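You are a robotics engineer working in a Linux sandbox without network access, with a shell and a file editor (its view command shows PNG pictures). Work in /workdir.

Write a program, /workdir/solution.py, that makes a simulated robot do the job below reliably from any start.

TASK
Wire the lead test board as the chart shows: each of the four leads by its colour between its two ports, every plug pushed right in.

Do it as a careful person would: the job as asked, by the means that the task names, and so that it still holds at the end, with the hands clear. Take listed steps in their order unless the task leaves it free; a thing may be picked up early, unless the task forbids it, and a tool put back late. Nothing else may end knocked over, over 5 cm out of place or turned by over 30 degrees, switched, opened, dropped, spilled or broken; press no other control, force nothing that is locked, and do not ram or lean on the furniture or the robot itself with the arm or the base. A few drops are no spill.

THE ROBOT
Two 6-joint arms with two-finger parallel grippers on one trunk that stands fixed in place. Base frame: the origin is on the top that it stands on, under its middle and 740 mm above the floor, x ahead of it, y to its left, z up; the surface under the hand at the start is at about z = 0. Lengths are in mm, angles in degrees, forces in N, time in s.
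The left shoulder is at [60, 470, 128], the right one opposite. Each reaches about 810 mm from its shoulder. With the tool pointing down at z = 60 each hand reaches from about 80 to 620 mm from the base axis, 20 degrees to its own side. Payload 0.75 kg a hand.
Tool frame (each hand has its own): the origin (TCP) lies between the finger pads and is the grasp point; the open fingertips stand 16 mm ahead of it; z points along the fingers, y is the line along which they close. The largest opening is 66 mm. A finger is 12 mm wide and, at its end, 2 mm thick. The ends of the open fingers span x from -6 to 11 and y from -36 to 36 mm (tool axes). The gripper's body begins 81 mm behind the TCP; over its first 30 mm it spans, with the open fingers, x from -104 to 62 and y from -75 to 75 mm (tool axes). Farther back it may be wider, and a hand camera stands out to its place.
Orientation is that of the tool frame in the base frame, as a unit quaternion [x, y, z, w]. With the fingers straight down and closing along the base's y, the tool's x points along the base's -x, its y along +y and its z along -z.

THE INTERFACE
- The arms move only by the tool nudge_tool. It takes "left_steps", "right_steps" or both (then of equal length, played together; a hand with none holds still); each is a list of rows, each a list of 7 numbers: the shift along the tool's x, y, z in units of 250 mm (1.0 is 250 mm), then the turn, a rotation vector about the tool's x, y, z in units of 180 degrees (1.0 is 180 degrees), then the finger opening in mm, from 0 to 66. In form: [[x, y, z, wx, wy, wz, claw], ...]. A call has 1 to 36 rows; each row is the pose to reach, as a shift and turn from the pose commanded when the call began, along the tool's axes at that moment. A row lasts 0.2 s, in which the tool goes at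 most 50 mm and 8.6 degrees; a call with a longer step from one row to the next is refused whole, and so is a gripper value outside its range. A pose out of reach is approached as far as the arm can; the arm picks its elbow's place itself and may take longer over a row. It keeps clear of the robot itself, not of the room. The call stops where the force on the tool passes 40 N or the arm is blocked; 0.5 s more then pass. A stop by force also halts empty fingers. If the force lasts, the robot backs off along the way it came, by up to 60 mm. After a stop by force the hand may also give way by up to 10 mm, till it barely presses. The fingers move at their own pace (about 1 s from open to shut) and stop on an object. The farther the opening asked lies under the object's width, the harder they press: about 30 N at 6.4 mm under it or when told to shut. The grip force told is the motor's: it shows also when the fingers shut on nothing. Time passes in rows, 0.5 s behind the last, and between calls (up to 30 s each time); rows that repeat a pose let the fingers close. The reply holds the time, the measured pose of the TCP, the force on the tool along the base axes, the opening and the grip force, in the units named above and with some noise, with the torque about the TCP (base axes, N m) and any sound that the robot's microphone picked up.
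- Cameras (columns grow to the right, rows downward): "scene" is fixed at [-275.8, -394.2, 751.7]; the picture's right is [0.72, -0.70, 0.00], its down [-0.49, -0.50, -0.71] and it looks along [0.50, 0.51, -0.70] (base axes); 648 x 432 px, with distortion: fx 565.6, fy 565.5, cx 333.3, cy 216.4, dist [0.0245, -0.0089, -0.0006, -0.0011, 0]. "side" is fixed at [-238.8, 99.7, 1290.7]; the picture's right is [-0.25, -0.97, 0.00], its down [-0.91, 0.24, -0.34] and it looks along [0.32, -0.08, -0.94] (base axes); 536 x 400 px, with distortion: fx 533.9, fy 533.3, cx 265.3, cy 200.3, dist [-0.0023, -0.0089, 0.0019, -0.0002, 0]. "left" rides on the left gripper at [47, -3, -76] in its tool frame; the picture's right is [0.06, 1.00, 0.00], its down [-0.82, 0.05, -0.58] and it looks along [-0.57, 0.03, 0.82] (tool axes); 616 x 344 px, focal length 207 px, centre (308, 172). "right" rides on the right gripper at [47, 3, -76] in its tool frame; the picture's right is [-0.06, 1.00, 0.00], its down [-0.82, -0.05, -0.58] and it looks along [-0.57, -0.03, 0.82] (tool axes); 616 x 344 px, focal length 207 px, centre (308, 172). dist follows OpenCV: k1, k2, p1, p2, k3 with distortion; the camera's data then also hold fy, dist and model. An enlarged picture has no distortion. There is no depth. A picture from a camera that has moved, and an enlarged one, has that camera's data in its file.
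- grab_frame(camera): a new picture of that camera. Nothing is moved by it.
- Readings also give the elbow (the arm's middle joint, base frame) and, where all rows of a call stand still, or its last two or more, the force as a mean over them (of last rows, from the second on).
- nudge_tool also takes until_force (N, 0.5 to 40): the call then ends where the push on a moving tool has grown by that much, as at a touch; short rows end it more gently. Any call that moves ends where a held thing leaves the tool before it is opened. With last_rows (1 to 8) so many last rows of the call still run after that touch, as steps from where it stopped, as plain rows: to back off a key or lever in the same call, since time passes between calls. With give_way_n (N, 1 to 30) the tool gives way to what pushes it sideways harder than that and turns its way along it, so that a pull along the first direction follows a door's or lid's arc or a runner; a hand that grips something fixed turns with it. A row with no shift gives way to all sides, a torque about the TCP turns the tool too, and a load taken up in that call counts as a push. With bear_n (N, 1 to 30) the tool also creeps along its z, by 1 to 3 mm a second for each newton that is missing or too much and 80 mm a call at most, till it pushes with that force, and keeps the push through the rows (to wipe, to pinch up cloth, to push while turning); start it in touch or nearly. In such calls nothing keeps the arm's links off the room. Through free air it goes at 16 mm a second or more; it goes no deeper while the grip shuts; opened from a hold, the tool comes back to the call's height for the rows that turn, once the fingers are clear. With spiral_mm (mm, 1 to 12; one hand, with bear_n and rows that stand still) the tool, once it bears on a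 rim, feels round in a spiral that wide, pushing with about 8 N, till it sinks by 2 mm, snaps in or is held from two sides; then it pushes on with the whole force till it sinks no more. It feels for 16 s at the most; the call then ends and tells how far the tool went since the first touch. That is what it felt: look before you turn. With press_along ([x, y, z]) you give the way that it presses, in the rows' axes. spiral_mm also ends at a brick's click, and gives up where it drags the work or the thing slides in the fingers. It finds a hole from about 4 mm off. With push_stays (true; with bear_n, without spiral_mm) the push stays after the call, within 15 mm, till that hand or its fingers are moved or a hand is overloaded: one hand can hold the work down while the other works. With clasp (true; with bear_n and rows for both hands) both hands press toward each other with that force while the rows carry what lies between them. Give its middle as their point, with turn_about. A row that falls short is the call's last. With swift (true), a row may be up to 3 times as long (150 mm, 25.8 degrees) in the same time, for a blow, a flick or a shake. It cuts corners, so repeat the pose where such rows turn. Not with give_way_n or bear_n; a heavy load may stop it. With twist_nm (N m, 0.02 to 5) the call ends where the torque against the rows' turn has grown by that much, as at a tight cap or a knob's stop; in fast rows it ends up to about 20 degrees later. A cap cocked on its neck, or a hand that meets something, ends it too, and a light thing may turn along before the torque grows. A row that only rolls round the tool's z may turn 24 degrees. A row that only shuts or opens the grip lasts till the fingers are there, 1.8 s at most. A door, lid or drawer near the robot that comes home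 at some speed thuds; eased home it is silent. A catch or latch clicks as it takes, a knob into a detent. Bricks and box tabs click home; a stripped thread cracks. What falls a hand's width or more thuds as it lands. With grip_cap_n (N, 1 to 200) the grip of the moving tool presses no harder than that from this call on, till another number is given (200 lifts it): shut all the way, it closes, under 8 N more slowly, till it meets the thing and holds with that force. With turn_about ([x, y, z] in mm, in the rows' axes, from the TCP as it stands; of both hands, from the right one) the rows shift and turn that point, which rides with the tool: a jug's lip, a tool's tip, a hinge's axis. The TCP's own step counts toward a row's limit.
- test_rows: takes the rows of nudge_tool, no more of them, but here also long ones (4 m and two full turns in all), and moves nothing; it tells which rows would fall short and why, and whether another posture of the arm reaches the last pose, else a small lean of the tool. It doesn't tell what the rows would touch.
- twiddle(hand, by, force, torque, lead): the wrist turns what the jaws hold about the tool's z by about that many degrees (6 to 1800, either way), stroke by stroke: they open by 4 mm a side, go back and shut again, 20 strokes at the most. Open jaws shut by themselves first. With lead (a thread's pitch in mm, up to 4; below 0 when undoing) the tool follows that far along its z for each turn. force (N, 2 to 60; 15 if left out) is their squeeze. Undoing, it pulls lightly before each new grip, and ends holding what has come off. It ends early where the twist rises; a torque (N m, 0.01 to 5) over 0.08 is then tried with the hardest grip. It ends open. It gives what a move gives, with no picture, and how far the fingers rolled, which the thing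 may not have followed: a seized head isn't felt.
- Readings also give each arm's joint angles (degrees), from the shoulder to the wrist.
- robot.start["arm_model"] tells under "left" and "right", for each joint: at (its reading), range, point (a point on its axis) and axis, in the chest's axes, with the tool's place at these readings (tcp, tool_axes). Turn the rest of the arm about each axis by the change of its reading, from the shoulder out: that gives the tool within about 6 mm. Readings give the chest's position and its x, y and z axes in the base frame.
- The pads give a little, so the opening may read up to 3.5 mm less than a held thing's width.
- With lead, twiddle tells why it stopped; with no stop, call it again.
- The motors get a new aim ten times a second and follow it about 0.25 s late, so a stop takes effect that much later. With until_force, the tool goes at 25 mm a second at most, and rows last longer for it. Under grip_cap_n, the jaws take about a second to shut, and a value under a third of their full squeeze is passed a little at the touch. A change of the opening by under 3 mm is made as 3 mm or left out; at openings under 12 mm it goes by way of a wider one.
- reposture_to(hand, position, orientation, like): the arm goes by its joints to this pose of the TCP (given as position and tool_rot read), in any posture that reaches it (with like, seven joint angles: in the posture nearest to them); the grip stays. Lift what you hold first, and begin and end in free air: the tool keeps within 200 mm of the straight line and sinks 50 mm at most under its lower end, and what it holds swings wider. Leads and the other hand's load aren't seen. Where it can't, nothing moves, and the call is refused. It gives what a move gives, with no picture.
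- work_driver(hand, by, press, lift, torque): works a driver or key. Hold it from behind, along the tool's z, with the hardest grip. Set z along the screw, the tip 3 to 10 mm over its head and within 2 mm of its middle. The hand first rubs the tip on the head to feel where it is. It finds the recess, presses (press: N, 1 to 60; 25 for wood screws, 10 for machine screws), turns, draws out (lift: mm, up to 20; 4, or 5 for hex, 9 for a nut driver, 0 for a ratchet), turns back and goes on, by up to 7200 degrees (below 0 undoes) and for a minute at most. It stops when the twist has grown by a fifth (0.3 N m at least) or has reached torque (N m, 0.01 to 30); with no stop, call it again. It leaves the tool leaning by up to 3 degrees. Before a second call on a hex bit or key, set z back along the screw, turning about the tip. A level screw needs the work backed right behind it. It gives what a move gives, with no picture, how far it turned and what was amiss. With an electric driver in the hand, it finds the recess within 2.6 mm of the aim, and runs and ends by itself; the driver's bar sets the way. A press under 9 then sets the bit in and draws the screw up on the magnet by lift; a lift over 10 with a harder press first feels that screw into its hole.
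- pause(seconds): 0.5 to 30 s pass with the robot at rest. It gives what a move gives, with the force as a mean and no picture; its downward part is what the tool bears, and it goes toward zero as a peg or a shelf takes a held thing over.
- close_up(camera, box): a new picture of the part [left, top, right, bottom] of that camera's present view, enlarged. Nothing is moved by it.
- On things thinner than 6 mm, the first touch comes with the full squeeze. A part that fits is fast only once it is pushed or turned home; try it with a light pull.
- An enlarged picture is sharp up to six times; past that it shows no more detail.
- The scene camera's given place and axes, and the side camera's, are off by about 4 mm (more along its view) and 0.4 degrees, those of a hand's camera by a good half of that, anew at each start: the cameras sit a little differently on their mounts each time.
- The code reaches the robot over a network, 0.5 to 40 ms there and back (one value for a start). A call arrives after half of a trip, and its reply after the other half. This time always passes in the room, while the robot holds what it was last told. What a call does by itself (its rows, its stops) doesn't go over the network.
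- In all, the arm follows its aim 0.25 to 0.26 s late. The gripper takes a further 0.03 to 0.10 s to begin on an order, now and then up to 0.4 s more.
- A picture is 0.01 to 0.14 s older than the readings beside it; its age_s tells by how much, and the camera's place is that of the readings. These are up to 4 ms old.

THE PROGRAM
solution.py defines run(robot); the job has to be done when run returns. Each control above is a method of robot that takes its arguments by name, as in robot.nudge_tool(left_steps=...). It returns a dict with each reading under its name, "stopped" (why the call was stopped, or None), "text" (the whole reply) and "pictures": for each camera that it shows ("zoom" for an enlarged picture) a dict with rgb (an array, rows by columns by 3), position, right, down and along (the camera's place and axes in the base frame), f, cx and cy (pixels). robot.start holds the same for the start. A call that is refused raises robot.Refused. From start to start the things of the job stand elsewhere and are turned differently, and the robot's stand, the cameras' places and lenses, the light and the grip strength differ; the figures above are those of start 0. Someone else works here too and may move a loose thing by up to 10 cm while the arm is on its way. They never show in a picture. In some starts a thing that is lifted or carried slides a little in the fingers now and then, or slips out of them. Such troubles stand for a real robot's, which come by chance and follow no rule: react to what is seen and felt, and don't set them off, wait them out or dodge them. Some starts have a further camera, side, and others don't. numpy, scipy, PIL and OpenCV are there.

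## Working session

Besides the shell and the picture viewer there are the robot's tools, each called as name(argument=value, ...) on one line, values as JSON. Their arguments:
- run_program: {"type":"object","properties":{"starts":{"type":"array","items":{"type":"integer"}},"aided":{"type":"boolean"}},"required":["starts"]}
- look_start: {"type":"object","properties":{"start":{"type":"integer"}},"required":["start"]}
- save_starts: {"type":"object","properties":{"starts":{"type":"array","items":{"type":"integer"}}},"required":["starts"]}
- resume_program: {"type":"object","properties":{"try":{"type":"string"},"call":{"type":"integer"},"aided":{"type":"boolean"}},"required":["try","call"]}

Start 0 reads:
time_s: 0.0
left_position: [319.0, 154.7, 245.2]
left_tool_rot: [-0.001, 1.0, 0.005, -0.004]
left_force: [-0.6, 0.1, -0.5]
left_ft_torque: [-0.02, -0.01, -0.01]
left_gripper_width: 66.0
left_grip_force: 0.1
left_joint angles: [50.6, 10.3, 0.0, 73.4, 0.1, 97.0, 50.6]
left_elbow: [131.1, 383.0, 412.0]
right_position: [325.2, -140.5, 245.8]
right_tool_rot: [-0.001, 1.0, -0.004, -0.004]
right_force: [0.0, -1.1, 0.2]
right_ft_torque: [0.03, -0.01, 0.02]
right_gripper_width: 66.0
right_grip_force: 0.1
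right_joint angles: [51.1, 13.5, 0.0, 68.9, 0.2, 98.2, 51.0]
right_elbow: [140.3, -370.9, 406.0]
chest position: [0.1, 0.0, 128.1]
chest axes: [[1.0, 0.0, 0.0], [0.0, 1.0, 0.0], [0.0, 0.0, 1.0]]
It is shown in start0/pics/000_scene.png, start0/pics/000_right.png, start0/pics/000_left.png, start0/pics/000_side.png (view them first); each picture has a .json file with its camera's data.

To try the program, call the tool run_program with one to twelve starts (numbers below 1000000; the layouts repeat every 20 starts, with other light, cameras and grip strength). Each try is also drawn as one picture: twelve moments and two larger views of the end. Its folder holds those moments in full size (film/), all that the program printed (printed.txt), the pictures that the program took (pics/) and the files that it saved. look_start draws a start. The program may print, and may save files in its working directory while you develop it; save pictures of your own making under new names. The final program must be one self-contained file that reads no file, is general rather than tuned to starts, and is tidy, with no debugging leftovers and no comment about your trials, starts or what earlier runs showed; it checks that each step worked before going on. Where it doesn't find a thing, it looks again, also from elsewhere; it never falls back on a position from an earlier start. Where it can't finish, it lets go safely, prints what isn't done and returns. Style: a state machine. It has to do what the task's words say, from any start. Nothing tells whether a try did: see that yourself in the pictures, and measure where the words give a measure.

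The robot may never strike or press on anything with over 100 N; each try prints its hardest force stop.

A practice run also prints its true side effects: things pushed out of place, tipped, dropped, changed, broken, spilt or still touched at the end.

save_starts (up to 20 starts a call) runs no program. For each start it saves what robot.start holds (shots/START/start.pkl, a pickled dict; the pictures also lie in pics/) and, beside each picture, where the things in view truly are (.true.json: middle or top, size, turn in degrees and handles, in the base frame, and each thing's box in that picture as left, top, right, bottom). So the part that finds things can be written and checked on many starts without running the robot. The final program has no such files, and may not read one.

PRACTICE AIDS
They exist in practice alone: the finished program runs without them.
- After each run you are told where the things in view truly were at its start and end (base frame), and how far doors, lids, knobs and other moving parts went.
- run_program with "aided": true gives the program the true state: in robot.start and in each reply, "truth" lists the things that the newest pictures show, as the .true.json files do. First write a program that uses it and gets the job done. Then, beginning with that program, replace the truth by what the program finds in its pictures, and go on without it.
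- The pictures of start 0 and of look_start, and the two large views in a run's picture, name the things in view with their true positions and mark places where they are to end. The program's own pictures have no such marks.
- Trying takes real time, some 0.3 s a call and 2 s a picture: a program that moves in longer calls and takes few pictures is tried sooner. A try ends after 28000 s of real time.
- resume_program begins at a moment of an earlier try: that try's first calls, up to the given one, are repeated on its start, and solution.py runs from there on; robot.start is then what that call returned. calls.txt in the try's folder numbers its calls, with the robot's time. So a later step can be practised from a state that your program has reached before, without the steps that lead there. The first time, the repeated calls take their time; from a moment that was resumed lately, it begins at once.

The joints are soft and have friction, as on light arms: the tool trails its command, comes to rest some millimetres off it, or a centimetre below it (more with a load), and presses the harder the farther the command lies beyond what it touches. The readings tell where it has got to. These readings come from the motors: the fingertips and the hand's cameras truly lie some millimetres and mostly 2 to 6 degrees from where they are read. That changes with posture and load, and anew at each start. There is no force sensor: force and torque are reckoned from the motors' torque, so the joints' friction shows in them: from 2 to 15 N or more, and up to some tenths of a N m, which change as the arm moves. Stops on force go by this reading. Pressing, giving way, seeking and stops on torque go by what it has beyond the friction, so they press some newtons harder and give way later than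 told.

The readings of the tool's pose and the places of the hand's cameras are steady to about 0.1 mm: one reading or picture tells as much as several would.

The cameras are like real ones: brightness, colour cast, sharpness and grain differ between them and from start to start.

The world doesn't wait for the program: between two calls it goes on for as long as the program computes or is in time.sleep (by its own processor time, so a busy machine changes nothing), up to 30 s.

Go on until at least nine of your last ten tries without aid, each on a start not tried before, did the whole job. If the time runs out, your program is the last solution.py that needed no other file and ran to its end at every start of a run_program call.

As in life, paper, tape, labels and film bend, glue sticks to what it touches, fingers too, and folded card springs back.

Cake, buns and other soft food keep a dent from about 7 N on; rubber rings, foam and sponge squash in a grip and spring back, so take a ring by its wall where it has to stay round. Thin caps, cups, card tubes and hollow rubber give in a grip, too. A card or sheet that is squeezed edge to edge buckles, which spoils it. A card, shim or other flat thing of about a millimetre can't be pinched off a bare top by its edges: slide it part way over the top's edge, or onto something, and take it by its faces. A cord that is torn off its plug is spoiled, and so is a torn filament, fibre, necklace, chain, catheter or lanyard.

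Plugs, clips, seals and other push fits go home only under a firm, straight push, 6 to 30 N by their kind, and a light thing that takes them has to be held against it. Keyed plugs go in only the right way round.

```bash
cd /workdir; ls -laR . | head -60; cat start0/pics/*.json; nproc; free -g; python3 -c "import cv2, scipy, numpy; print(cv2.__version__, scipy.__version__, numpy.__version__)"; pip list 2>/dev/null
```

```text
.:
total 16
drwxr-xr-x  4 agent agent 4096 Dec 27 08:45 .
drwxr-xr-x 22 root  root  4096 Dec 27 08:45 ..
drwxr-xr-x  2 agent agent 4096 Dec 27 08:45 pics
drwxr-xr-x  3 agent agent 4096 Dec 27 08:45 start0

./pics:
total 8
drwxr-xr-x 2 agent agent 4096 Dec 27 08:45 .
drwxr-xr-x 4 agent agent 4096 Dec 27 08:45 ..

./start0:
total 12
drwxr-xr-x 3 agent agent 4096 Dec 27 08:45 .
drwxr-xr-x 4 agent agent 4096 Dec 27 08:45 ..
drwxr-xr-x 2 agent agent 4096 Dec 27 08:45 pics

./start0/pics:
total 1380
drwxr-xr-x 2 agent agent   4096 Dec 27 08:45 .
drwxr-xr-x 3 agent agent   4096 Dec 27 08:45 ..
-rw-r--r-- 1 agent agent    194 Jan  1  1970 000_left.json
-rw-r--r-- 1 agent agent 286379 Jan  1  1970 000_left.png
-rw-r--r-- 1 agent agent    197 Jan  1  1970 000_right.json
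-rw-r--r-- 1 agent agent 288654 Jan  1  1970 000_right.png
-rw-r--r-- 1 agent agent    274 Jan  1  1970 000_scene.json
-rw-r--r-- 1 agent agent 468565 Jan  1  1970 000_scene.png
-rw-r--r-- 1 agent agent    275 Jan  1  1970 000_side.json
-rw-r--r-- 1 agent agent 339508 Jan  1  1970 000_side.png
{"position": [273.3, 151.9, 321.4], "right": [-0.0624, 0.998, 0.0098], "down": [0.8213, 0.0458, 0.5688], "along": [0.5672, 0.0435, -0.8224], "f": 207.4, "cx": 308.0, "cy": 172.0, "age_s": 0.039}{"position": [278.9, -136.6, 321.3], "right": [0.057, 0.9984, -0.0079], "down": [0.8217, -0.0424, 0.5684], "along": [0.5671, -0.0389, -0.8227], "f": 207.4, "cx": 308.0, "cy": 172.0, "age_s": 0.027}{"position": [-275.8, -394.2, 751.7], "right": [0.7171, -0.697, 0.0], "down": [-0.489, -0.5031, -0.7126], "along": [0.4967, 0.511, -0.7016], "f": 565.6, "cx": 333.3, "cy": 216.4, "fy": 565.5, "dist": [0.0245, -0.0089, -0.0006, -0.0011, 0], "model": "radial", "age_s": 0.045}{"position": [-238.8, 99.7, 1290.7], "right": [-0.2505, -0.9681, 0.0], "down": [-0.9121, 0.236, -0.3352], "along": [0.3245, -0.084, -0.9421], "f": 533.9, "cx": 265.3, "cy": 200.3, "fy": 533.3, "dist": [-0.0023, -0.0089, 0.0019, -0.0002, 0], "model": "radial", "age_s": 0.054}2
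               total        used        free      shared  buff/cache   available
Mem:               3           0           3           0           0           3
Swap:              0           0           0
4.12.0 1.16.1 2.3.5
```

View /workdir/start0/pics/000_scene.png

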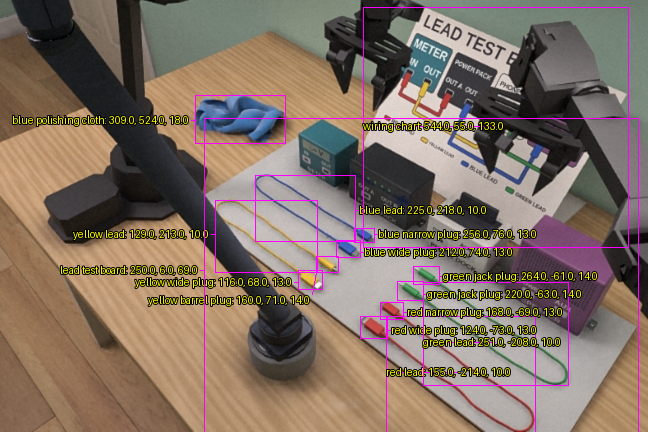

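View /workdir/start0/pics/000_right.png

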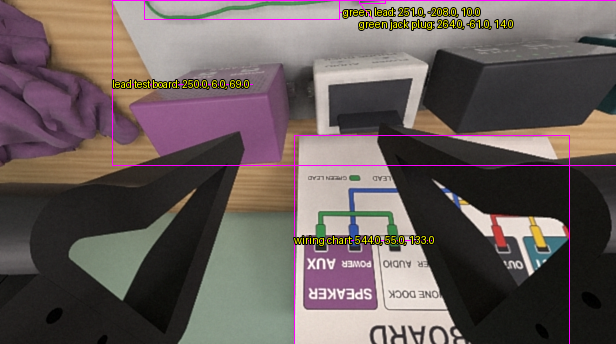

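View /workdir/start0/pics/000_left.png

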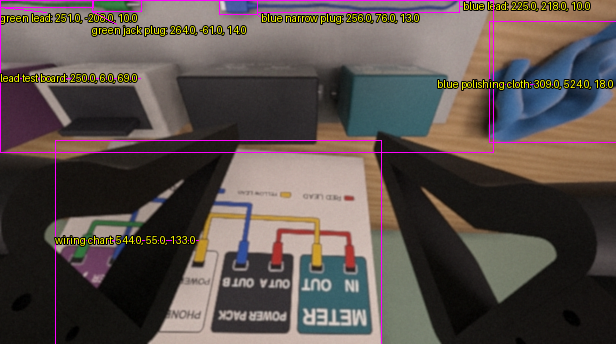

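View /workdir/start0/pics/000_side.png

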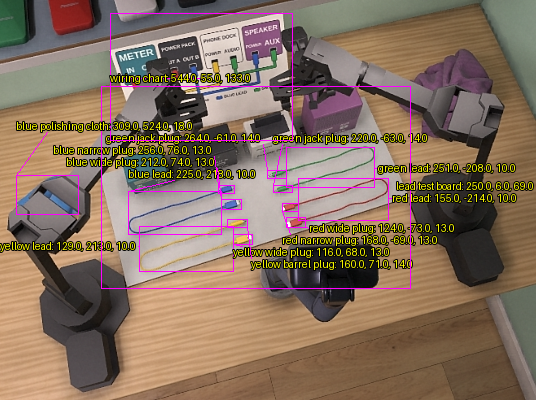

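save_starts(starts=[0,1,2,3,4,5,6,7,8,9,10,11,12,13,14,15,16,17,18,19])

```text
shots/0: start.pkl, pics/000_scene.true.json, pics/000_right.true.json, pics/000_left.true.json, pics/000_side.true.json
shots/1: start.pkl, pics/000_scene.true.json, pics/000_right.true.json, pics/000_left.true.json, pics/000_side.true.json
shots/2: start.pkl, pics/000_scene.true.json, pics/000_right.true.json, pics/000_left.true.json, pics/000_side.true.json
shots/3: start.pkl, pics/000_scene.true.json, pics/000_right.true.json, pics/000_left.true.json, pics/000_side.true.json
shots/4: start.pkl, pics/000_scene.true.json, pics/000_right.true.json, pics/000_left.true.json, pics/000_side.true.json
shots/5: start.pkl, pics/000_scene.true.json, pics/000_right.true.json, pics/000_left.true.json, pics/000_side.true.json
shots/6: start.pkl, pics/000_scene.true.json, pics/000_right.true.json, pics/000_left.true.json, pics/000_side.true.json
shots/7: start.pkl, pics/000_scene.true.json, pics/000_right.true.json, pics/000_left.true.json, pics/000_side.true.json
shots/8: start.pkl, pics/000_scene.true.json, pics/000_right.true.json, pics/000_left.true.json, pics/000_side.true.json
shots/9: start.pkl, pics/000_scene.true.json, pics/000_right.true.json, pics/000_left.true.json, pics/000_side.true.json
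shots/10: start.pkl, pics/000_scene.true.json, pics/000_right.true.json, pics/000_left.true.json, pics/000_side.true.json
shots/11: start.pkl, pics/000_scene.true.json, pics/000_right.true.json, pics/000_left.true.json, pics/000_side.true.json
shots/12: start.pkl, pics/000_scene.true.json, pics/000_right.true.json, pics/000_left.true.json, pics/000_side.true.json
shots/13: start.pkl, pics/000_scene.true.json, pics/000_right.true.json, pics/000_left.true.json, pics/000_side.true.json
shots/14: start.pkl, pics/000_scene.true.json, pics/000_right.true.json, pics/000_left.true.json, pics/000_side.true.json
shots/15: start.pkl, pics/000_scene.true.json, pics/000_right.true.json, pics/000_left.true.json, pics/000_side.true.json
shots/16: start.pkl, pics/000_scene.true.json, pics/000_right.true.json, pics/000_left.true.json, pics/000_side.true.json
shots/17: start.pkl, pics/000_scene.true.json, pics/000_right.true.json, pics/000_left.true.json, pics/000_side.true.json
shots/18: start.pkl, pics/000_scene.true.json, pics/000_right.true.json, pics/000_left.true.json, pics/000_side.true.json
shots/19: start.pkl, pics/000_scene.true.json, pics/000_right.true.json, pics/000_left.true.json, pics/000_side.true.json
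```

```bash
cd /workdir; ls -R shots/0 shots/1; cat shots/0/pics/000_scene.true.json; echo; python3 -c "
import pickle
d=pickle.load(open('shots/0/start.pkl','rb'))
for k,v in d.items():
    if k=='pictures':
        for c,p in v.items(): print(c,{a:(b if a!='rgb' else b.shape) for a,b in p.items()})
    else: print(k,v)
"; pip list 2>/dev/null; python3 --version; which gcc g++ cc; fc-list | head
```

```text
shots/0:
pics
start.pkl

shots/0/pics:
000_left.json
000_left.png
000_left.true.json
000_right.json
000_right.png
000_right.true.json
000_scene.json
000_scene.png
000_scene.true.json
000_side.json
000_side.png
000_side.true.json

shots/1:
pics
start.pkl

shots/1/pics:
000_left.json
000_left.png
000_left.true.json
000_right.json
000_right.png
000_right.true.json
000_scene.json
000_scene.png
000_scene.true.json
000_side.json
000_side.png
000_side.true.json
{"time_s": 0.0, "things": [{"name": "red lead", "centre": [155.0, -214.0, 10.0], "corners": [[126.0, -95.0, 13.0], [147.0, -321.0, 10.0], [178.0, -321.0, 10.0], [170.0, -88.0, 13.0]], "top_z": 13.0, "box": [386, 316, 535, 433]}, {"name": "red wide plug", "centre": [124.0, -73.0, 13.0], "size": [17.0, 10.0, 49.0], "yaw": 4.0, "tilt": 90, "foot_top_z": [8.0, 18.0], "box": [360, 316, 387, 338]}, {"name": "red narrow plug", "centre": [168.0, -69.0, 13.0], "size": [14.0, 10.0, 42.0], "yaw": 3.0, "tilt": 90, "foot_top_z": [8.0, 18.0], "box": [380, 302, 403, 319]}, {"name": "yellow lead", "centre": [129.0, 213.0, 10.0], "corners": [[103.0, 316.0, 10.0], [114.0, 91.0, 13.0], [158.0, 93.0, 14.0], [136.0, 318.0, 10.0]], "top_z": 14.0, "box": [215, 200, 317, 272]}, {"name": "yellow wide plug", "centre": [116.0, 68.0, 13.0], "size": [17.0, 10.0, 49.0], "yaw": -176.0, "tilt": 90, "foot_top_z": [8.0, 18.0], "box": [298, 270, 322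, 289]}, {"name": "yellow barrel plug", "centre": [160.0, 71.0, 14.0], "size": [12.0, 12.0, 50.0], "yaw": -176.0, "tilt": 90, "foot_top_z": [8.0, 20.0], "box": [316, 256, 338, 272]}, {"name": "blue lead", "centre": [225.0, 218.0, 10.0], "corners": [[206.0, 326.0, 10.0], [210.0, 96.0, 13.0], [254.0, 95.0, 13.0], [236.0, 328.0, 10.0]], "top_z": 13.0, "box": [255, 175, 355, 241]}, {"name": "blue wide plug", "centre": [212.0, 74.0, 13.0], "size": [17.0, 10.0, 49.0], "yaw": -176.0, "tilt": 90, "foot_top_z": [8.0, 18.0], "box": [336, 240, 360, 257]}, {"name": "blue narrow plug", "centre": [256.0, 76.0, 13.0], "size": [14.0, 10.0, 42.0], "yaw": -177.0, "tilt": 90, "foot_top_z": [8.0, 18.0], "box": [354, 228, 374, 242]}, {"name": "green lead", "centre": [251.0, -208.0, 10.0], "corners": [[221.0, -87.0, 14.0], [244.0, -316.0, 10.0], [274.0, -318.0, 10.0], [265.0, -85.0, 14.0]], "top_z": 14.0, "box": [423, 282, 568, 385]}, {"name": "green jack plug", "centre": [220.0, -63.0, 14.0], "size": [12.0, 12.0, 52.0], "yaw": 4.0, "tilt": 90, "foot_top_z": [8.0, 20.0], "box": [397, 281, 423, 300]}, {"name": "green jack plug", "centre": [264.0, -61.0, 14.0], "size": [12.0, 12.0, 52.0], "yaw": 4.0, "tilt": 90, "foot_top_z": [8.0, 20.0], "box": [413, 266, 439, 284]}, {"name": "lead test board", "centre": [250.0, 6.0, 69.0], "size": [740.0, 310.0, 138.0], "yaw": -86.0, "tilt": 0, "foot_top_z": [0.0, 138.0], "box": [204, 118, 638, 441]}, {"name": "wiring chart", "centre": [544.0, 55.0, 133.0], "size": [420.0, 193.0, 265.0], "yaw": -91.0, "tilt": 0, "foot_top_z": [0.0, 265.0], "box": [363, 7, 628, 247]}, {"name": "blue polishing cloth", "centre": [309.0, 524.0, 18.0], "corners": [[236.0, 578.0, 3.0], [307.0, 422.0, 1.0], [400.0, 470.0, 9.0], [362.0, 604.0, 1.0]], "top_z": 58.0, "own_corners": [[249.0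, 597.0, 9.0], [287.0, 515.0, 1.0], [296.0, 469.0, 4.0], [362.0, 604.0, 1.0]], "lies_open": 0.26, "box": [195, 95, 285, 143]}]}
stopped None
text time_s: 0.0
left_position: [319.0, 154.7, 245.2]
left_tool_rot: [-0.001, 1.0, 0.005, -0.004]
left_force: [-0.6, 0.1, -0.5]
left_ft_torque: [-0.02, -0.01, -0.01]
left_gripper_width: 66.0
left_grip_force: 0.1
left_joint angles: [50.6, 10.3, 0.0, 73.4, 0.1, 97.0, 50.6]
left_elbow: [131.1, 383.0, 412.0]
right_position: [325.2, -140.5, 245.8]
right_tool_rot: [-0.001, 1.0, -0.004, -0.004]
right_force: [0.0, -1.1, 0.2]
right_ft_torque: [0.03, -0.01, 0.02]
right_gripper_width: 66.0
right_grip_force: 0.1
right_joint angles: [51.1, 13.5, 0.0, 68.9, 0.2, 98.2, 51.0]
right_elbow: [140.3, -370.9, 406.0]
chest position: [0.1, 0.0, 128.1]
chest axes: [[1.0, 0.0, 0.0], [0.0, 1.0, 0.0], [0.0, 0.0, 1.0]]
time_s 0.0
left_position [319.0, 154.7, 245.2]
left_tool_rot [-0.001, 1.0, 0.005, -0.004]
left_force [-0.6, 0.1, -0.5]
left_ft_torque [-0.02, -0.01, -0.01]
left_gripper_width 66.0
left_grip_force 0.1
left_joint angles [50.6, 10.3, 0.0, 73.4, 0.1, 97.0, 50.6]
left_elbow [131.1, 383.0, 412.0]
right_position [325.2, -140.5, 245.8]
right_tool_rot [-0.001, 1.0, -0.004, -0.004]
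right_force [0.0, -1.1, 0.2]
right_ft_torque [0.03, -0.01, 0.02]
right_gripper_width 66.0
right_grip_force 0.1
right_joint angles [51.1, 13.5, 0.0, 68.9, 0.2, 98.2, 51.0]
right_elbow [140.3, -370.9, 406.0]
chest position [0.1, 0.0, 128.1]
chest axes [[1.0, 0.0, 0.0], [0.0, 1.0, 0.0], [0.0, 0.0, 1.0]]
scene {'position': array([-275.8, -394.2,  751.7]), 'right': array([ 0.7171, -0.697 ,  0.    ]), 'down': array([-0.489 , -0.5031, -0.7126]), 'along': array([ 0.4967,  0.511 , -0.7016]), 'f': 565.6, 'cx': 333.3, 'cy': 216.4, 'fy': 565.5, 'dist': array([ 0.0245, -0.0089, -0.0006, -0.0011,  0.    ]), 'model': 'radial', 'age_s': 0.045, 'rgb': (432, 648, 3)}
right {'position': array([ 278.9, -136.6,  321.3]), 'right': array([ 0.057 ,  0.9984, -0.0079]), 'down': array([ 0.8217, -0.0424,  0.5684]), 'along': array([ 0.5671, -0.0389, -0.8227]), 'f': 207.4, 'cx': 308.0, 'cy': 172.0, 'age_s': 0.027, 'rgb': (344, 616, 3)}
left {'position': array([273.3, 151.9, 321.4]), 'right': array([-0.0624,  0.998 ,  0.0098]), 'down': array([0.8213, 0.0458, 0.5688]), 'along': array([ 0.5672,  0.0435, -0.8224]), 'f': 207.4, 'cx': 308.0, 'cy': 172.0, 'age_s': 0.039, 'rgb': (344, 616, 3)}
side {'position': array([-238.8,   99.7, 1290.7]), 'right': array([-0.2505, -0.9681,  0.    ]), 'down': array([-0.9121,  0.236 , -0.3352]), 'along': array([ 0.3245, -0.084 , -0.9421]), 'f': 533.9, 'cx': 265.3, 'cy': 200.3, 'fy': 533.3, 'dist': array([-0.0023, -0.0089,  0.0019, -0.0002,  0.    ]), 'model': 'radial', 'age_s': 0.054, 'rgb': (400, 536, 3)}
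arm_model {'left': {'at': [50.59, 10.35, 0.0, 73.43, 0.05, 96.99, 50.64], 'range': [[-175.0, 175.0], [-104.0, 70.0], [0.0, 0.0], [2.0, 178.0], [-175.0, 175.0], [-105.0, 126.0], [-175.0, 175.0]], 'point': [[60.0, 470.0, -48.0], [60.0, 470.0, 0.0], [60.0, 470.0, 0.0], [131.4, 383.1, 284.5], [257.7, 229.5, 306.1], [320.8, 152.7, 317.0], [319.8, 153.7, 212.2]], 'axis': [[0.0, 0.0, -1.0], [0.7726, 0.6349, 0.0], [0.0, 0.0, 0.0], [0.7726, 0.6349, 0.0], [-0.6312, 0.768, -0.1083], [0.7726, 0.6348, -0.0009], [0.0093, -0.0098, 0.9999]], 'slides': [False, False, False, False, False, False, False], 'tcp': [319.0, 154.7, 117.2], 'tool_axes': [[-1.0, -0.0016, 0.0085], [-0.0015, 1.0, 0.0098], [-0.0085, 0.0098, -0.9999]]}, 'right': {'at': [51.09, 13.49, 0.0, 68.94, 0.16, 98.21, 50.97], 'range': [[-175.0, 175.0], [-104.0, 70.0], [0.0, 0.0], [2.0, 178.0], [-175.0, 175.0], [-105.0, 126.0], [-175.0, 175.0]], 'point': [[60.0, -470.0, -48.0], [60.0, -470.0, 0.0], [60.0, -470.0, 0.0], [140.3, -370.5, 277.9], [264.9, -216.2, 304.2], [327.1, -139.1, 317.4], [326.2, -139.8, 212.7]], 'axis': [[0.0, 0.0, 1.0], [-0.7781, 0.6282, 0.0], [0.0, 0.0, 0.0], [-0.7781, 0.6282, 0.0], [0.6227, 0.7713, 0.1317], [-0.7783, 0.6279, 0.0028], [-0.0092, -0.007, -0.9999]], 'slides': [False, False, False, False, False, False, False], 'tcp': [325.4, -140.5, 117.7], 'tool_axes': [[-1.0, -0.0016, 0.0085], [-0.0017, 1.0, -0.0069], [-0.0084, -0.007, -0.9999]]}}
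Python 3.13.15which: no gcc in (/usr/local/sbin:/usr/local/bin:/usr/sbin:/usr/bin:/sbin:/bin)
which: no g++ in (/usr/local/sbin:/usr/local/bin:/usr/sbin:/usr/bin:/sbin:/bin)
which: no cc in (/usr/local/sbin:/usr/local/bin:/usr/sbin:/usr/bin:/sbin:/bin)
bash: fc-list: command not found
```

```bash
cd /workdir; mkdir -p v; python3 -c "
import cv2,numpy as np
for k in range(0,20,4):
    ims=[cv2.imread(f'shots/{i}/pics/000_scene.png') for i in range(k,k+4)]
    print([i.shape for i in ims])
    ims=[cv2.resize(i,(972,648),interpolation=cv2.INTER_CUBIC) for i in ims]
    cv2.imwrite(f'v/scene{k}.png',np.vstack([np.hstack(ims[:2]),np.hstack(ims[2:])]))
"
```

```text
[(432, 648, 3), (432, 648, 3), (432, 648, 3), (432, 648, 3)]
[(432, 648, 3), (432, 648, 3), (432, 648, 3), (432, 648, 3)]
[(432, 648, 3), (432, 648, 3), (432, 648, 3), (432, 648, 3)]
[(432, 648, 3), (432, 648, 3), (432, 648, 3), (432, 648, 3)]
[(432, 648, 3), (432, 648, 3), (432, 648, 3), (432, 648, 3)]
```

View /workdir/v/scene0.png

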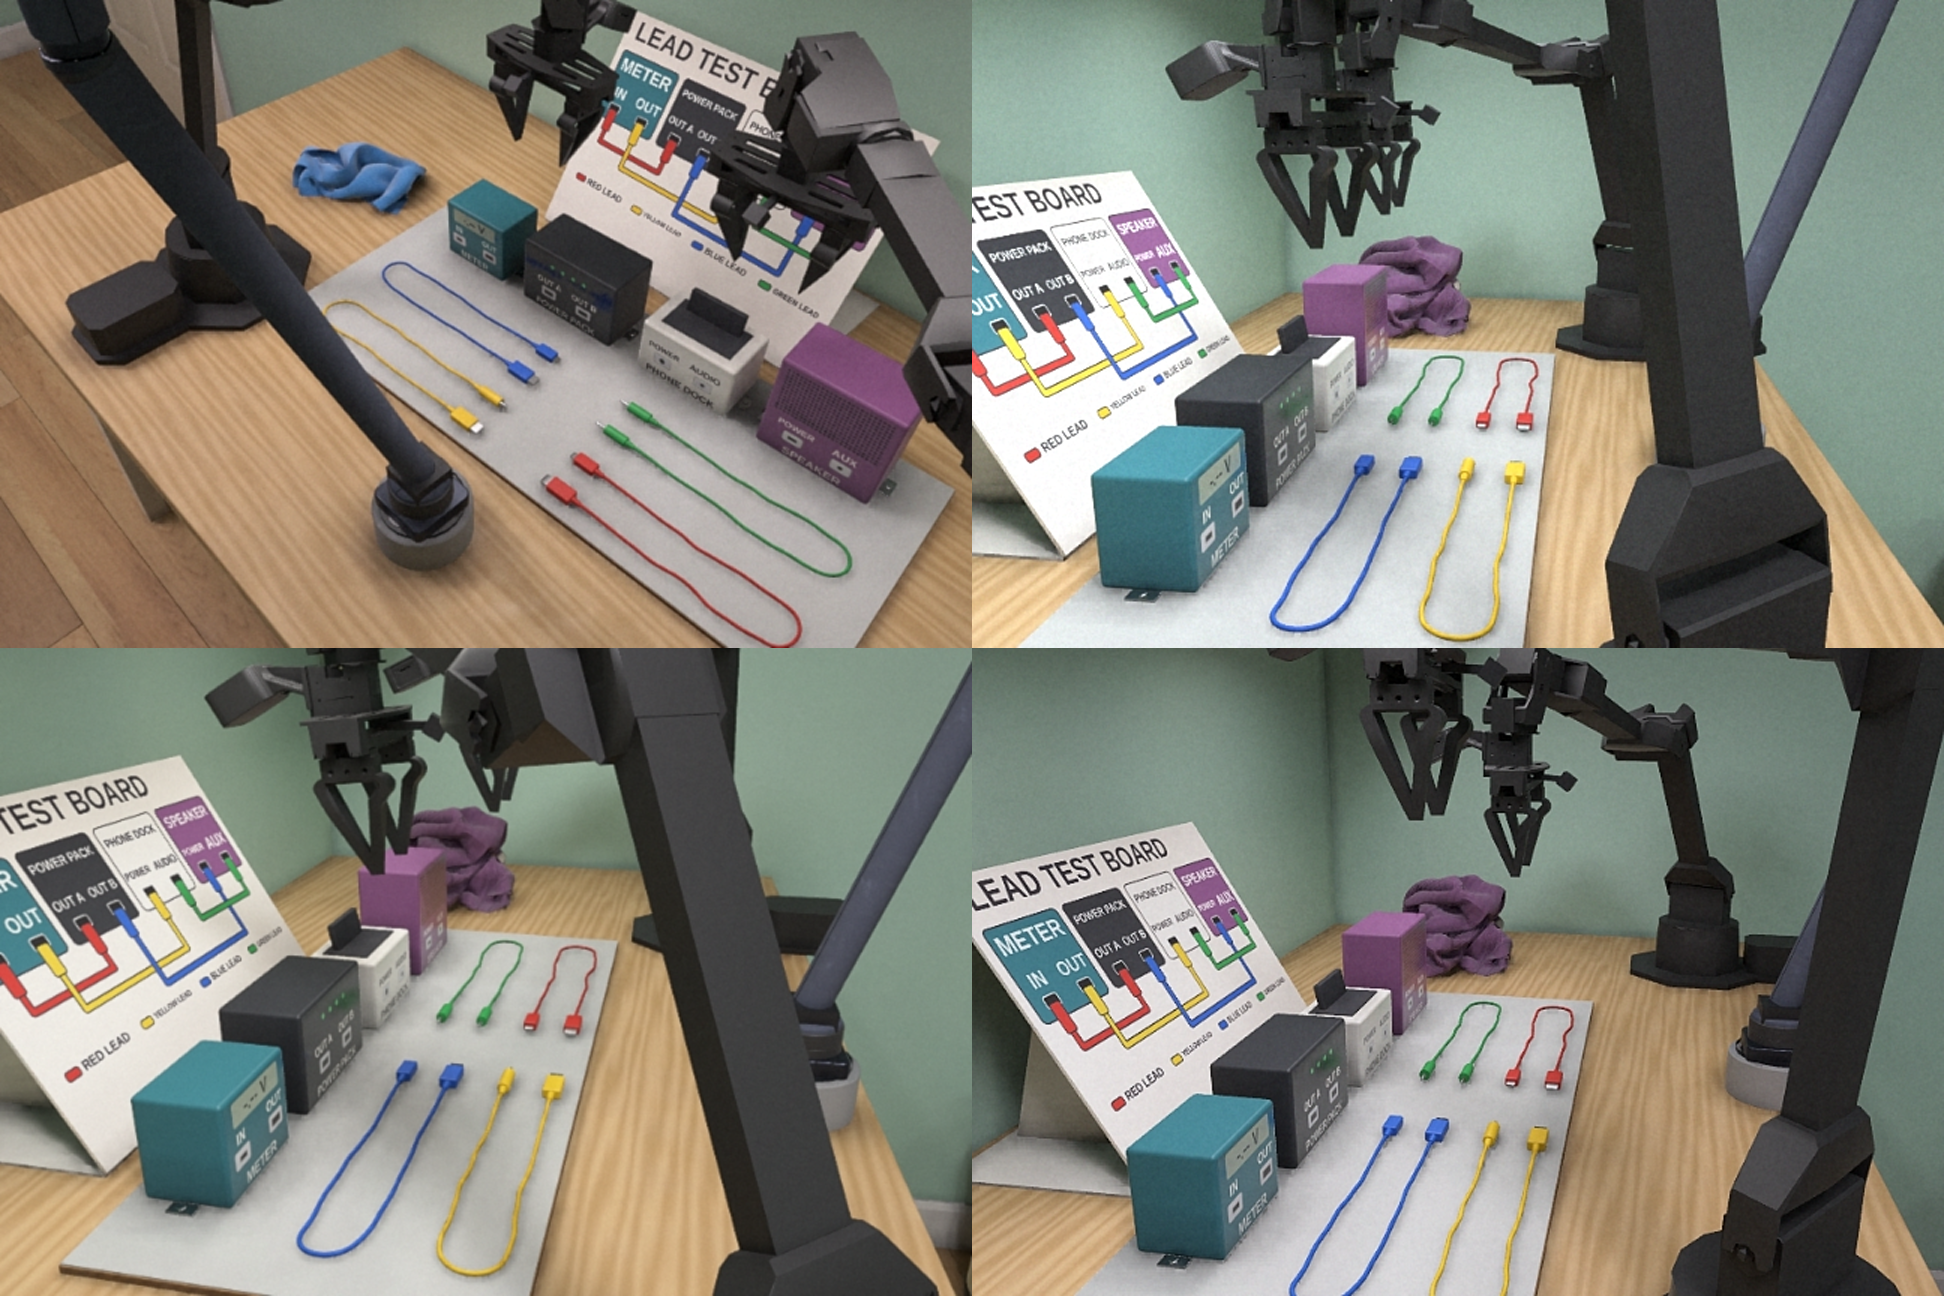

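View /workdir/v/scene4.png

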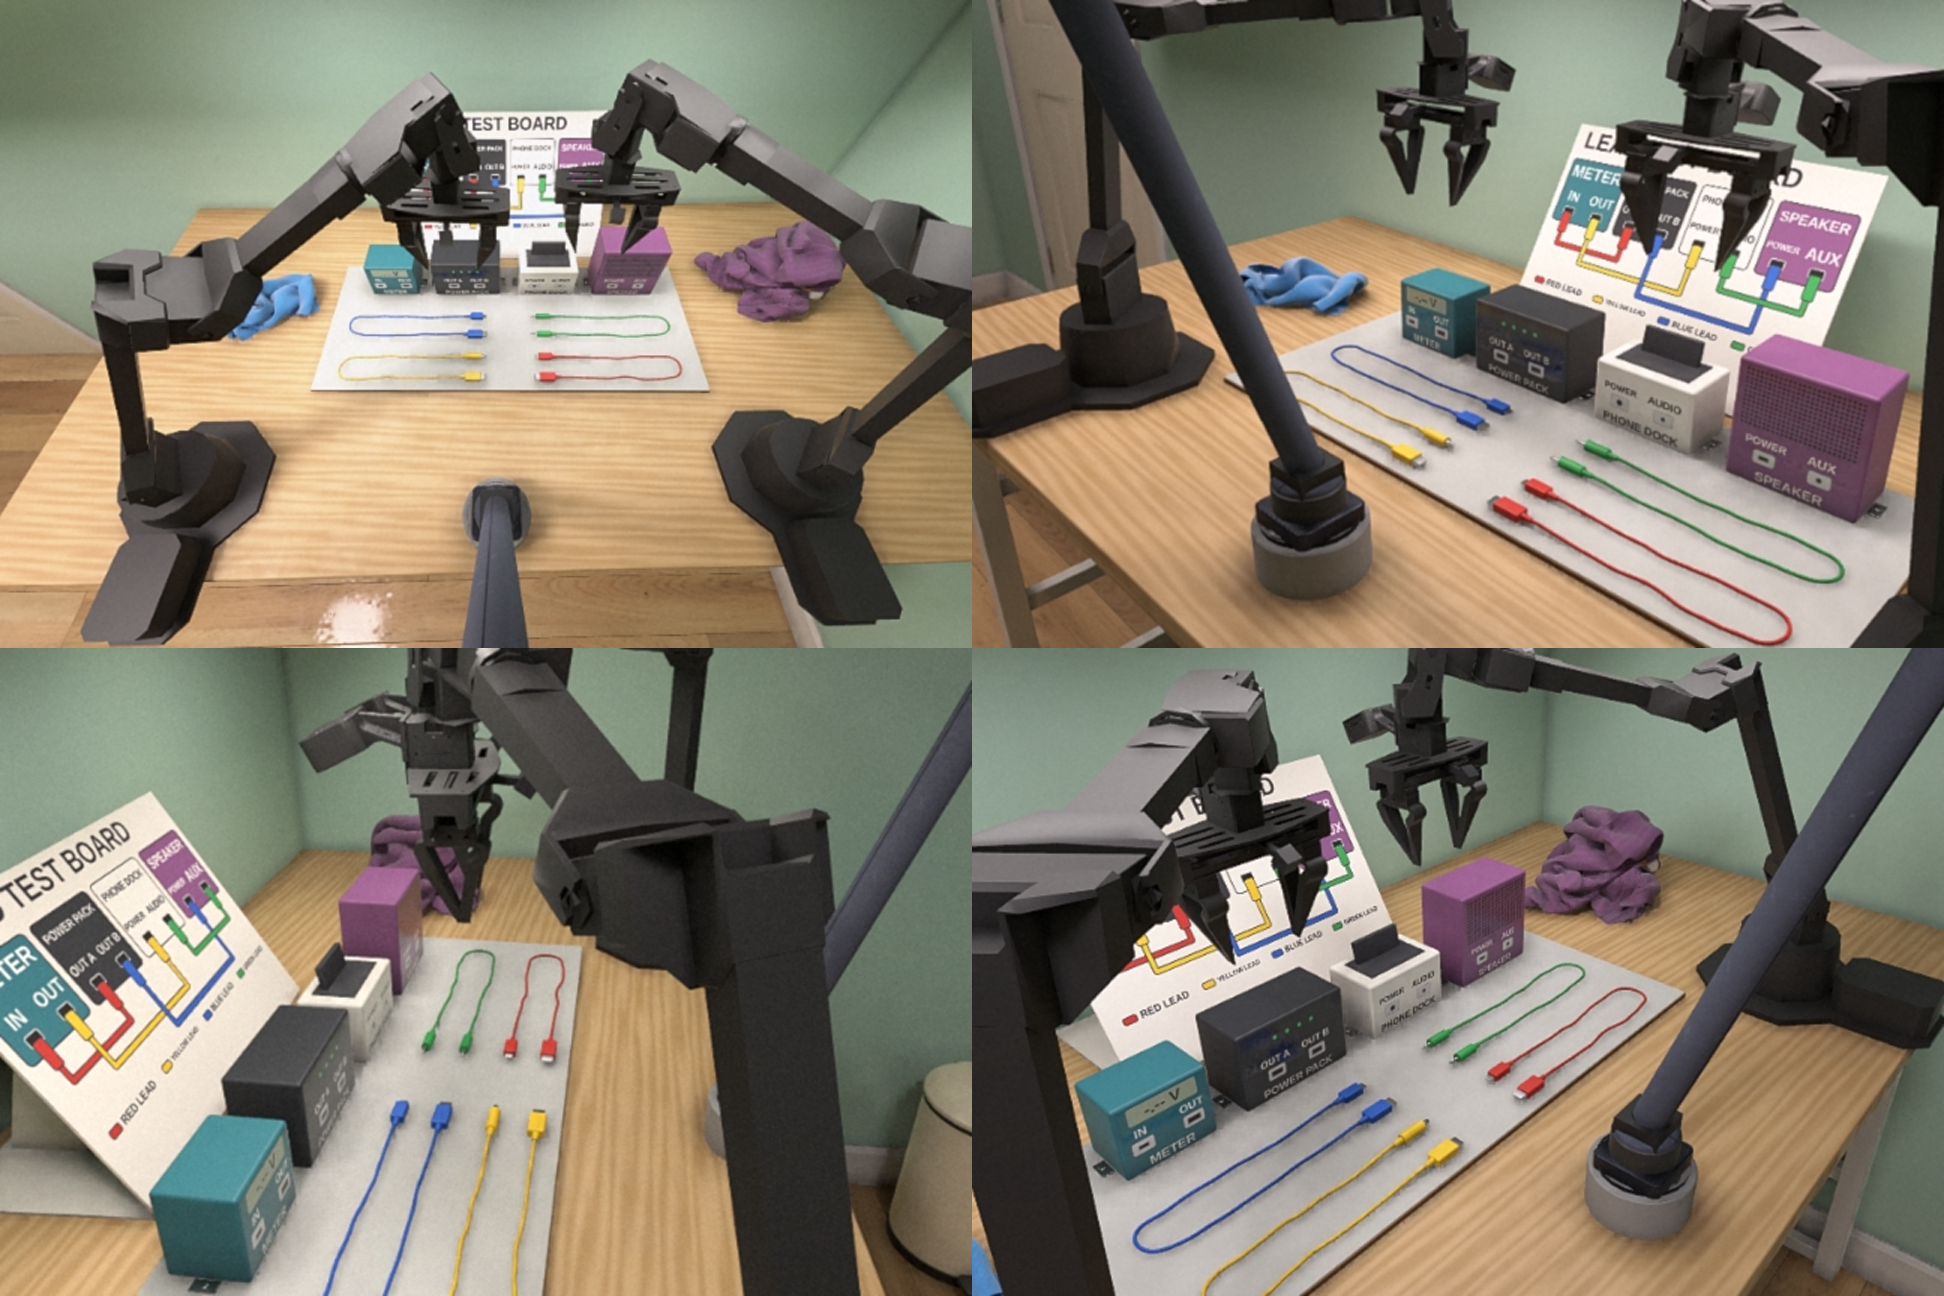

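```bash
cd /workdir; python3 -c "
import json,pickle,glob
for i in range(20):
    d=pickle.load(open(f'shots/{i}/start.pkl','rb'))
    th={}
    print('---',i,list(d['pictures']), d['pictures']['scene']['position'], d['left_position'],d['right_position'], d['arm_model']['left']['point'][1],d['chest position'], d['pictures']['left']['f'])
    t=json.load(open(f'shots/{i}/pics/000_scene.true.json'))['things']
    print('; '.join(f\"{x['name'].replace(' plug','')} {[int(a) for a in x['centre'][:2]]} {x.get('yaw')}\" for x in t if not x['name'].endswith('lead')))
"
```

```text
--- 0 ['scene', 'right', 'left', 'side'] [-275.8 -394.2  751.7] [319.0, 154.7, 245.2] [325.2, -140.5, 245.8] [60.0, 470.0, 0.0] [0.1, 0.0, 128.1] 207.4
red wide [124, -73] 4.0; red narrow [168, -69] 3.0; yellow wide [116, 68] -176.0; yellow barrel [160, 71] -176.0; blue wide [212, 74] -176.0; blue narrow [256, 76] -177.0; green jack [220, -63] 4.0; green jack [264, -61] 4.0; lead test board [250, 6] -86.0; wiring chart [544, 55] -91.0; blue polishing cloth [309, 524] None
--- 1 ['scene', 'right', 'left', 'side'] [120.9 802.6 320. ] [324.6, 142.8, 245.2] [335.1, -114.2, 244.7] [60.0, 470.0, 0.0] [-0.3, 0.0, 128.0] 207.4
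red wide [181, -71] 1.0; red narrow [225, -69] 1.0; yellow wide [180, 70] -179.0; yellow barrel [224, 71] -179.0; blue wide [276, 71] -179.0; blue narrow [320, 71] -179.0; green jack [277, -66] 1.0; green jack [321, -66] 1.0; lead test board [310, 1] -89.0; wiring chart [598, 42] -90.0; blue polishing cloth [358, 524] None
--- 2 ['scene', 'right', 'left', 'side'] [141.8 739.7 398.1] [344.3, 85.0, 243.8] [307.8, -175.2, 245.5] [60.0, 470.0, 0.0] [-0.0, -0.0, 127.9] 207.4
red wide [213, -110] -2.0; red narrow [257, -110] -2.0; yellow wide [217, 31] 178.0; yellow barrel [261, 30] 178.0; blue wide [313, 28] 178.0; blue narrow [357, 26] 178.0; green jack [309, -109] -2.0; green jack [353, -111] -2.0; lead test board [345, -43] -92.0; wiring chart [632, 5] -92.0; blue polishing cloth [408, 474] None
--- 3 ['scene', 'right', 'left', 'side'] [149.  898.  381.7] [306.6, 285.4, 333.4] [287.8, -37.1, 243.4] [60.0, 470.0, 0.0] [0.1, -0.1, 127.9] 207.4
red wide [232, 44] 0.0; red narrow [277, 45] 0.0; yellow wide [232, 185] -180.0; yellow barrel [276, 185] -180.0; blue wide [328, 185] -180.0; blue narrow [372, 184] -180.0; green jack [328, 47] 0.0; green jack [372, 47] 0.0; lead test board [362, 115] -90.0; wiring chart [642, 123] -88.0
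--- 4 ['scene', 'right', 'left', 'side'] [-87.9  -1.7 655.8] [285.3, 53.6, 276.2] [320.5, -151.6, 268.8] [60.0, 470.0, 0.0] [-0.1, 0.1, 128.0] 207.4
red wide [233, -99] -1.0; red narrow [277, -100] -1.0; yellow wide [236, 42] 179.0; yellow barrel [280, 40] 179.0; blue wide [332, 39] 179.0; blue narrow [376, 38] 179.0; green jack [329, -98] -1.0; green jack [373, -99] -1.0; lead test board [365, -32] -91.0; wiring chart [645, -35] -90.0
--- 5 ['scene', 'right', 'left', 'side'] [-350.7 -518.6  491.5] [312.0, 168.6, 245.8] [324.1, -143.3, 245.6] [60.0, 470.0, 0.0] [-0.2, 0.2, 127.8] 207.4
red wide [161, -84] 1.0; red narrow [205, -83] 1.0; yellow wide [159, 57] -179.0; yellow barrel [203, 57] -179.0; blue wide [255, 59] -179.0; blue narrow [299, 58] -179.0; green jack [257, -79] 1.0; green jack [301, -78] 1.0; lead test board [290, -11] -89.0; wiring chart [580, 6] -92.0; blue polishing cloth [359, 524] None
--- 6 ['scene', 'right', 'left', 'side'] [178.5 679.6 516.7] [281.7, 71.4, 280.3] [337.0, -247.8, 246.6] [60.0, 470.0, 0.0] [0.1, -0.1, 128.0] 207.4
red wide [212, -122] -1.0; red narrow [256, -122] -1.0; yellow wide [215, 19] 179.0; yellow barrel [259, 18] 179.0; blue wide [311, 17] 179.0; blue narrow [355, 15] 179.0; green jack [308, -121] -1.0; green jack [352, -122] -1.0; lead test board [344, -54] -91.0; wiring chart [637, -33] -87.0; purple t-shirt [468, -618] None
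--- 7 ['scene', 'right', 'left', 'side'] [-258.1  532.9  579.7] [311.5, 168.7, 245.7] [341.2, -95.0, 244.4] [60.0, 470.0, 0.0] [0.1, 0.0, 128.1] 207.4
red wide [170, -58] -1.0; red narrow [214, -58] -1.0; yellow wide [173, 83] 179.0; yellow barrel [217, 82] 179.0; blue wide [269, 81] 179.0; blue narrow [313, 80] 179.0; green jack [266, -56] -1.0; green jack [310, -57] -1.0; lead test board [301, 10] -91.0; wiring chart [595, 15] -90.0; blue polishing cloth [358, 524] None
--- 8 ['scene', 'right', 'left', 'side'] [ 76.4 759.6 443.5] [310.1, 172.1, 282.5] [333.0, -121.4, 272.3] [60.0, 470.0, 0.0] [-0.0, -0.1, 128.0] 207.4
red wide [161, -82] 1.0; red narrow [205, -80] 1.0; yellow wide [159, 59] -179.0; yellow barrel [203, 60] -179.0; blue wide [255, 61] -179.0; blue narrow [299, 60] -179.0; green jack [257, -77] 1.0; green jack [301, -77] 1.0; lead test board [290, -10] -89.0; wiring chart [575, 47] -90.0; blue polishing cloth [359, 524] None
--- 9 ['scene', 'right', 'left', 'side'] [ 76.6 736.1 322.4] [331.9, 123.5, 245.3] [315.2, -161.0, 246.1] [60.0, 470.0, 0.0] [-0.1, -0.0, 128.0] 207.4
red wide [229, -110] -1.0; red narrow [273, -110] -1.0; yellow wide [231, 31] 179.0; yellow barrel [275, 30] 179.0; blue wide [327, 30] 179.0; blue narrow [371, 29] 179.0; green jack [325, -108] -1.0; green jack [369, -108] -1.0; lead test board [360, -41] -91.0; wiring chart [645, -35] -90.0; blue polishing cloth [408, 474] None
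--- 10 ['scene', 'right', 'left', 'side'] [ 89.1 775.6 419. ] [326.7, 138.6, 271.3] [322.8, -144.7, 245.9] [60.0, 470.0, 0.0] [-0.0, 0.1, 128.1] 207.4
red wide [174, -70] 1.0; red narrow [218, -68] 1.0; yellow wide [173, 72] -179.0; yellow barrel [217, 72] -179.0; blue wide [269, 73] -179.0; blue narrow [313, 72] -179.0; green jack [270, -65] 1.0; green jack [314, -64] 1.0; lead test board [303, 2] -89.0; wiring chart [585, 7] -90.0
--- 11 ['scene', 'right', 'left', 'side'] [-245.6 -552.2  404.3] [338.2, 246.6, 246.4] [343.0, -87.9, 245.1] [60.0, 470.0, 0.0] [0.2, -0.1, 128.1] 207.4
red wide [218, -32] 1.0; red narrow [262, -31] 1.0; yellow wide [216, 109] -179.0; yellow barrel [260, 109] -179.0; blue wide [312, 110] -179.0; blue narrow [356, 109] -179.0; green jack [313, -28] 1.0; green jack [357, -27] 1.0; lead test board [347, 40] -89.0; wiring chart [642, 86] -89.0; blue polishing cloth [408, 574] None
--- 12 ['scene', 'right', 'left', 'side'] [-300.5 -473.3  319. ] [394.4, 304.5, 246.3] [289.0, -22.3, 243.5] [60.0, 470.0, 0.0] [-0.1, -0.0, 127.9] 207.4
red wide [210, 29] 0.0; red narrow [254, 30] 0.0; yellow wide [210, 170] -180.0; yellow barrel [254, 170] -180.0; blue wide [306, 170] -180.0; blue narrow [350, 169] 180.0; green jack [306, 32] 0.0; green jack [350, 32] 0.0; lead test board [340, 99] -90.0; wiring chart [643, 148] -91.0; blue polishing cloth [409, 624] None
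--- 13 ['scene', 'right', 'left', 'side'] [211.7 757.6 367.9] [283.8, 61.5, 266.4] [303.3, -183.0, 245.6] [60.0, 470.0, 0.0] [-0.1, -0.0, 127.9] 207.4
red wide [195, -95] -2.0; red narrow [239, -96] -2.0; yellow wide [200, 46] 178.0; yellow barrel [244, 44] 178.0; blue wide [296, 42] 178.0; blue narrow [340, 40] 178.0; green jack [291, -95] -2.0; green jack [335, -97] -2.0; lead test board [328, -29] -92.0; wiring chart [636, -59] -89.0
--- 14 ['scene', 'right', 'left', 'side'] [-282.8  513.2  448.8] [316.6, 158.8, 245.5] [319.4, -153.0, 246.1] [60.0, 470.0, 0.0] [-0.1, -0.2, 128.1] 207.4
red wide [197, -78] 0.0; red narrow [241, -77] 0.0; yellow wide [196, 63] -180.0; yellow barrel [240, 63] -180.0; blue wide [292, 64] -180.0; blue narrow [336, 63] -180.0; green jack [293, -74] 0.0; green jack [337, -74] 0.0; lead test board [327, -7] -90.0; wiring chart [629, -5] -85.0; blue polishing cloth [409, 524] None
--- 15 ['scene', 'right', 'left', 'side'] [-313.1 -507.8  466.6] [318.6, 155.7, 245.2] [328.3, -133.7, 282.0] [60.0, 470.0, 0.0] [0.1, 0.1, 128.0] 207.4
red wide [223, -70] 0.0; red narrow [267, -69] 0.0; yellow wide [223, 71] -180.0; yellow barrel [267, 71] -180.0; blue wide [319, 72] -180.0; blue narrow [363, 71] -180.0; green jack [319, -66] 0.0; green jack [363, -66] 0.0; lead test board [353, 1] -90.0; wiring chart [635, 50] -93.0; blue polishing cloth [408, 524] None
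--- 16 ['scene', 'right', 'left', 'side'] [ 91.7 737.4 508.9] [333.5, 119.9, 244.9] [335.1, -113.8, 244.7] [60.0, 470.0, 0.0] [0.0, -0.1, 127.9] 207.4
red wide [181, -85] 2.0; red narrow [225, -82] 2.0; yellow wide [175, 56] -178.0; yellow barrel [219, 58] -178.0; blue wide [271, 60] -178.0; blue narrow [315, 61] -178.0; green jack [276, -78] 2.0; green jack [320, -76] 2.0; lead test board [308, -9] -88.0; wiring chart [594, 44] -89.0
--- 17 ['scene', 'right', 'left', 'side'] [180.8 801.  515.9] [371.7, 252.6, 245.7] [340.0, -98.3, 244.8] [60.0, 470.0, 0.0] [-0.1, 0.1, 128.0] 207.4
red wide [230, -15] 1.0; red narrow [274, -14] 1.0; yellow wide [228, 126] -179.0; yellow barrel [272, 126] -179.0; blue wide [324, 127] -179.0; blue narrow [368, 127] -179.0; green jack [326, -11] 1.0; green jack [370, -10] 1.0; lead test board [359, 57] -89.0; wiring chart [644, 77] -92.0; blue polishing cloth [409, 574] None
--- 18 ['scene', 'right', 'left', 'side'] [-87.2   6.8 657.1] [271.1, 104.3, 289.6] [322.2, -147.4, 245.8] [60.0, 470.0, 0.0] [-0.2, -0.3, 127.9] 207.4
red wide [234, -69] 1.0; red narrow [278, -67] 1.0; yellow wide [231, 72] -179.0; yellow barrel [275, 73] -179.0; blue wide [327, 74] -179.0; blue narrow [371, 74] -179.0; green jack [330, -63] 1.0; green jack [374, -62] 1.0; lead test board [362, 5] -89.0; wiring chart [646, 1] -88.0
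--- 19 ['scene', 'right', 'left', 'side'] [-220.3  476.8  676.6] [322.5, 147.2, 246.1] [321.0, -150.5, 244.9] [60.0, 470.0, 0.0] [0.0, 0.1, 127.9] 207.4
red wide [165, -73] 0.0; red narrow [209, -71] 0.0; yellow wide [164, 69] -180.0; yellow barrel [208, 69] -180.0; blue wide [260, 69] -180.0; blue narrow [304, 69] -180.0; green jack [261, -68] 0.0; green jack [305, -68] 0.0; lead test board [294, -1] -90.0; wiring chart [593, 2] -89.0; blue polishing cloth [359, 524] None
```

```bash
cd /workdir; python3 -c "
import cv2,numpy as np
ims=[cv2.imread(f'shots/{i}/pics/000_scene.png') for i in range(8,20)]
cv2.imwrite(f'v/sceneB.png',np.vstack([np.hstack(ims[k:k+3]) for k in range(0,12,3)]))
"; python3 -c "
import pkgutil
print([m.name for m in pkgutil.iter_modules() if 'site-packages' in str(m.module_finder)])"
```

```text
['OpenGL', 'PIL', 'absl', 'etils', 'fsspec', 'glfw', 'importlib_resources', 'mujoco', 'numpy', 'scipy', 'typing_extensions', 'zipp']
```

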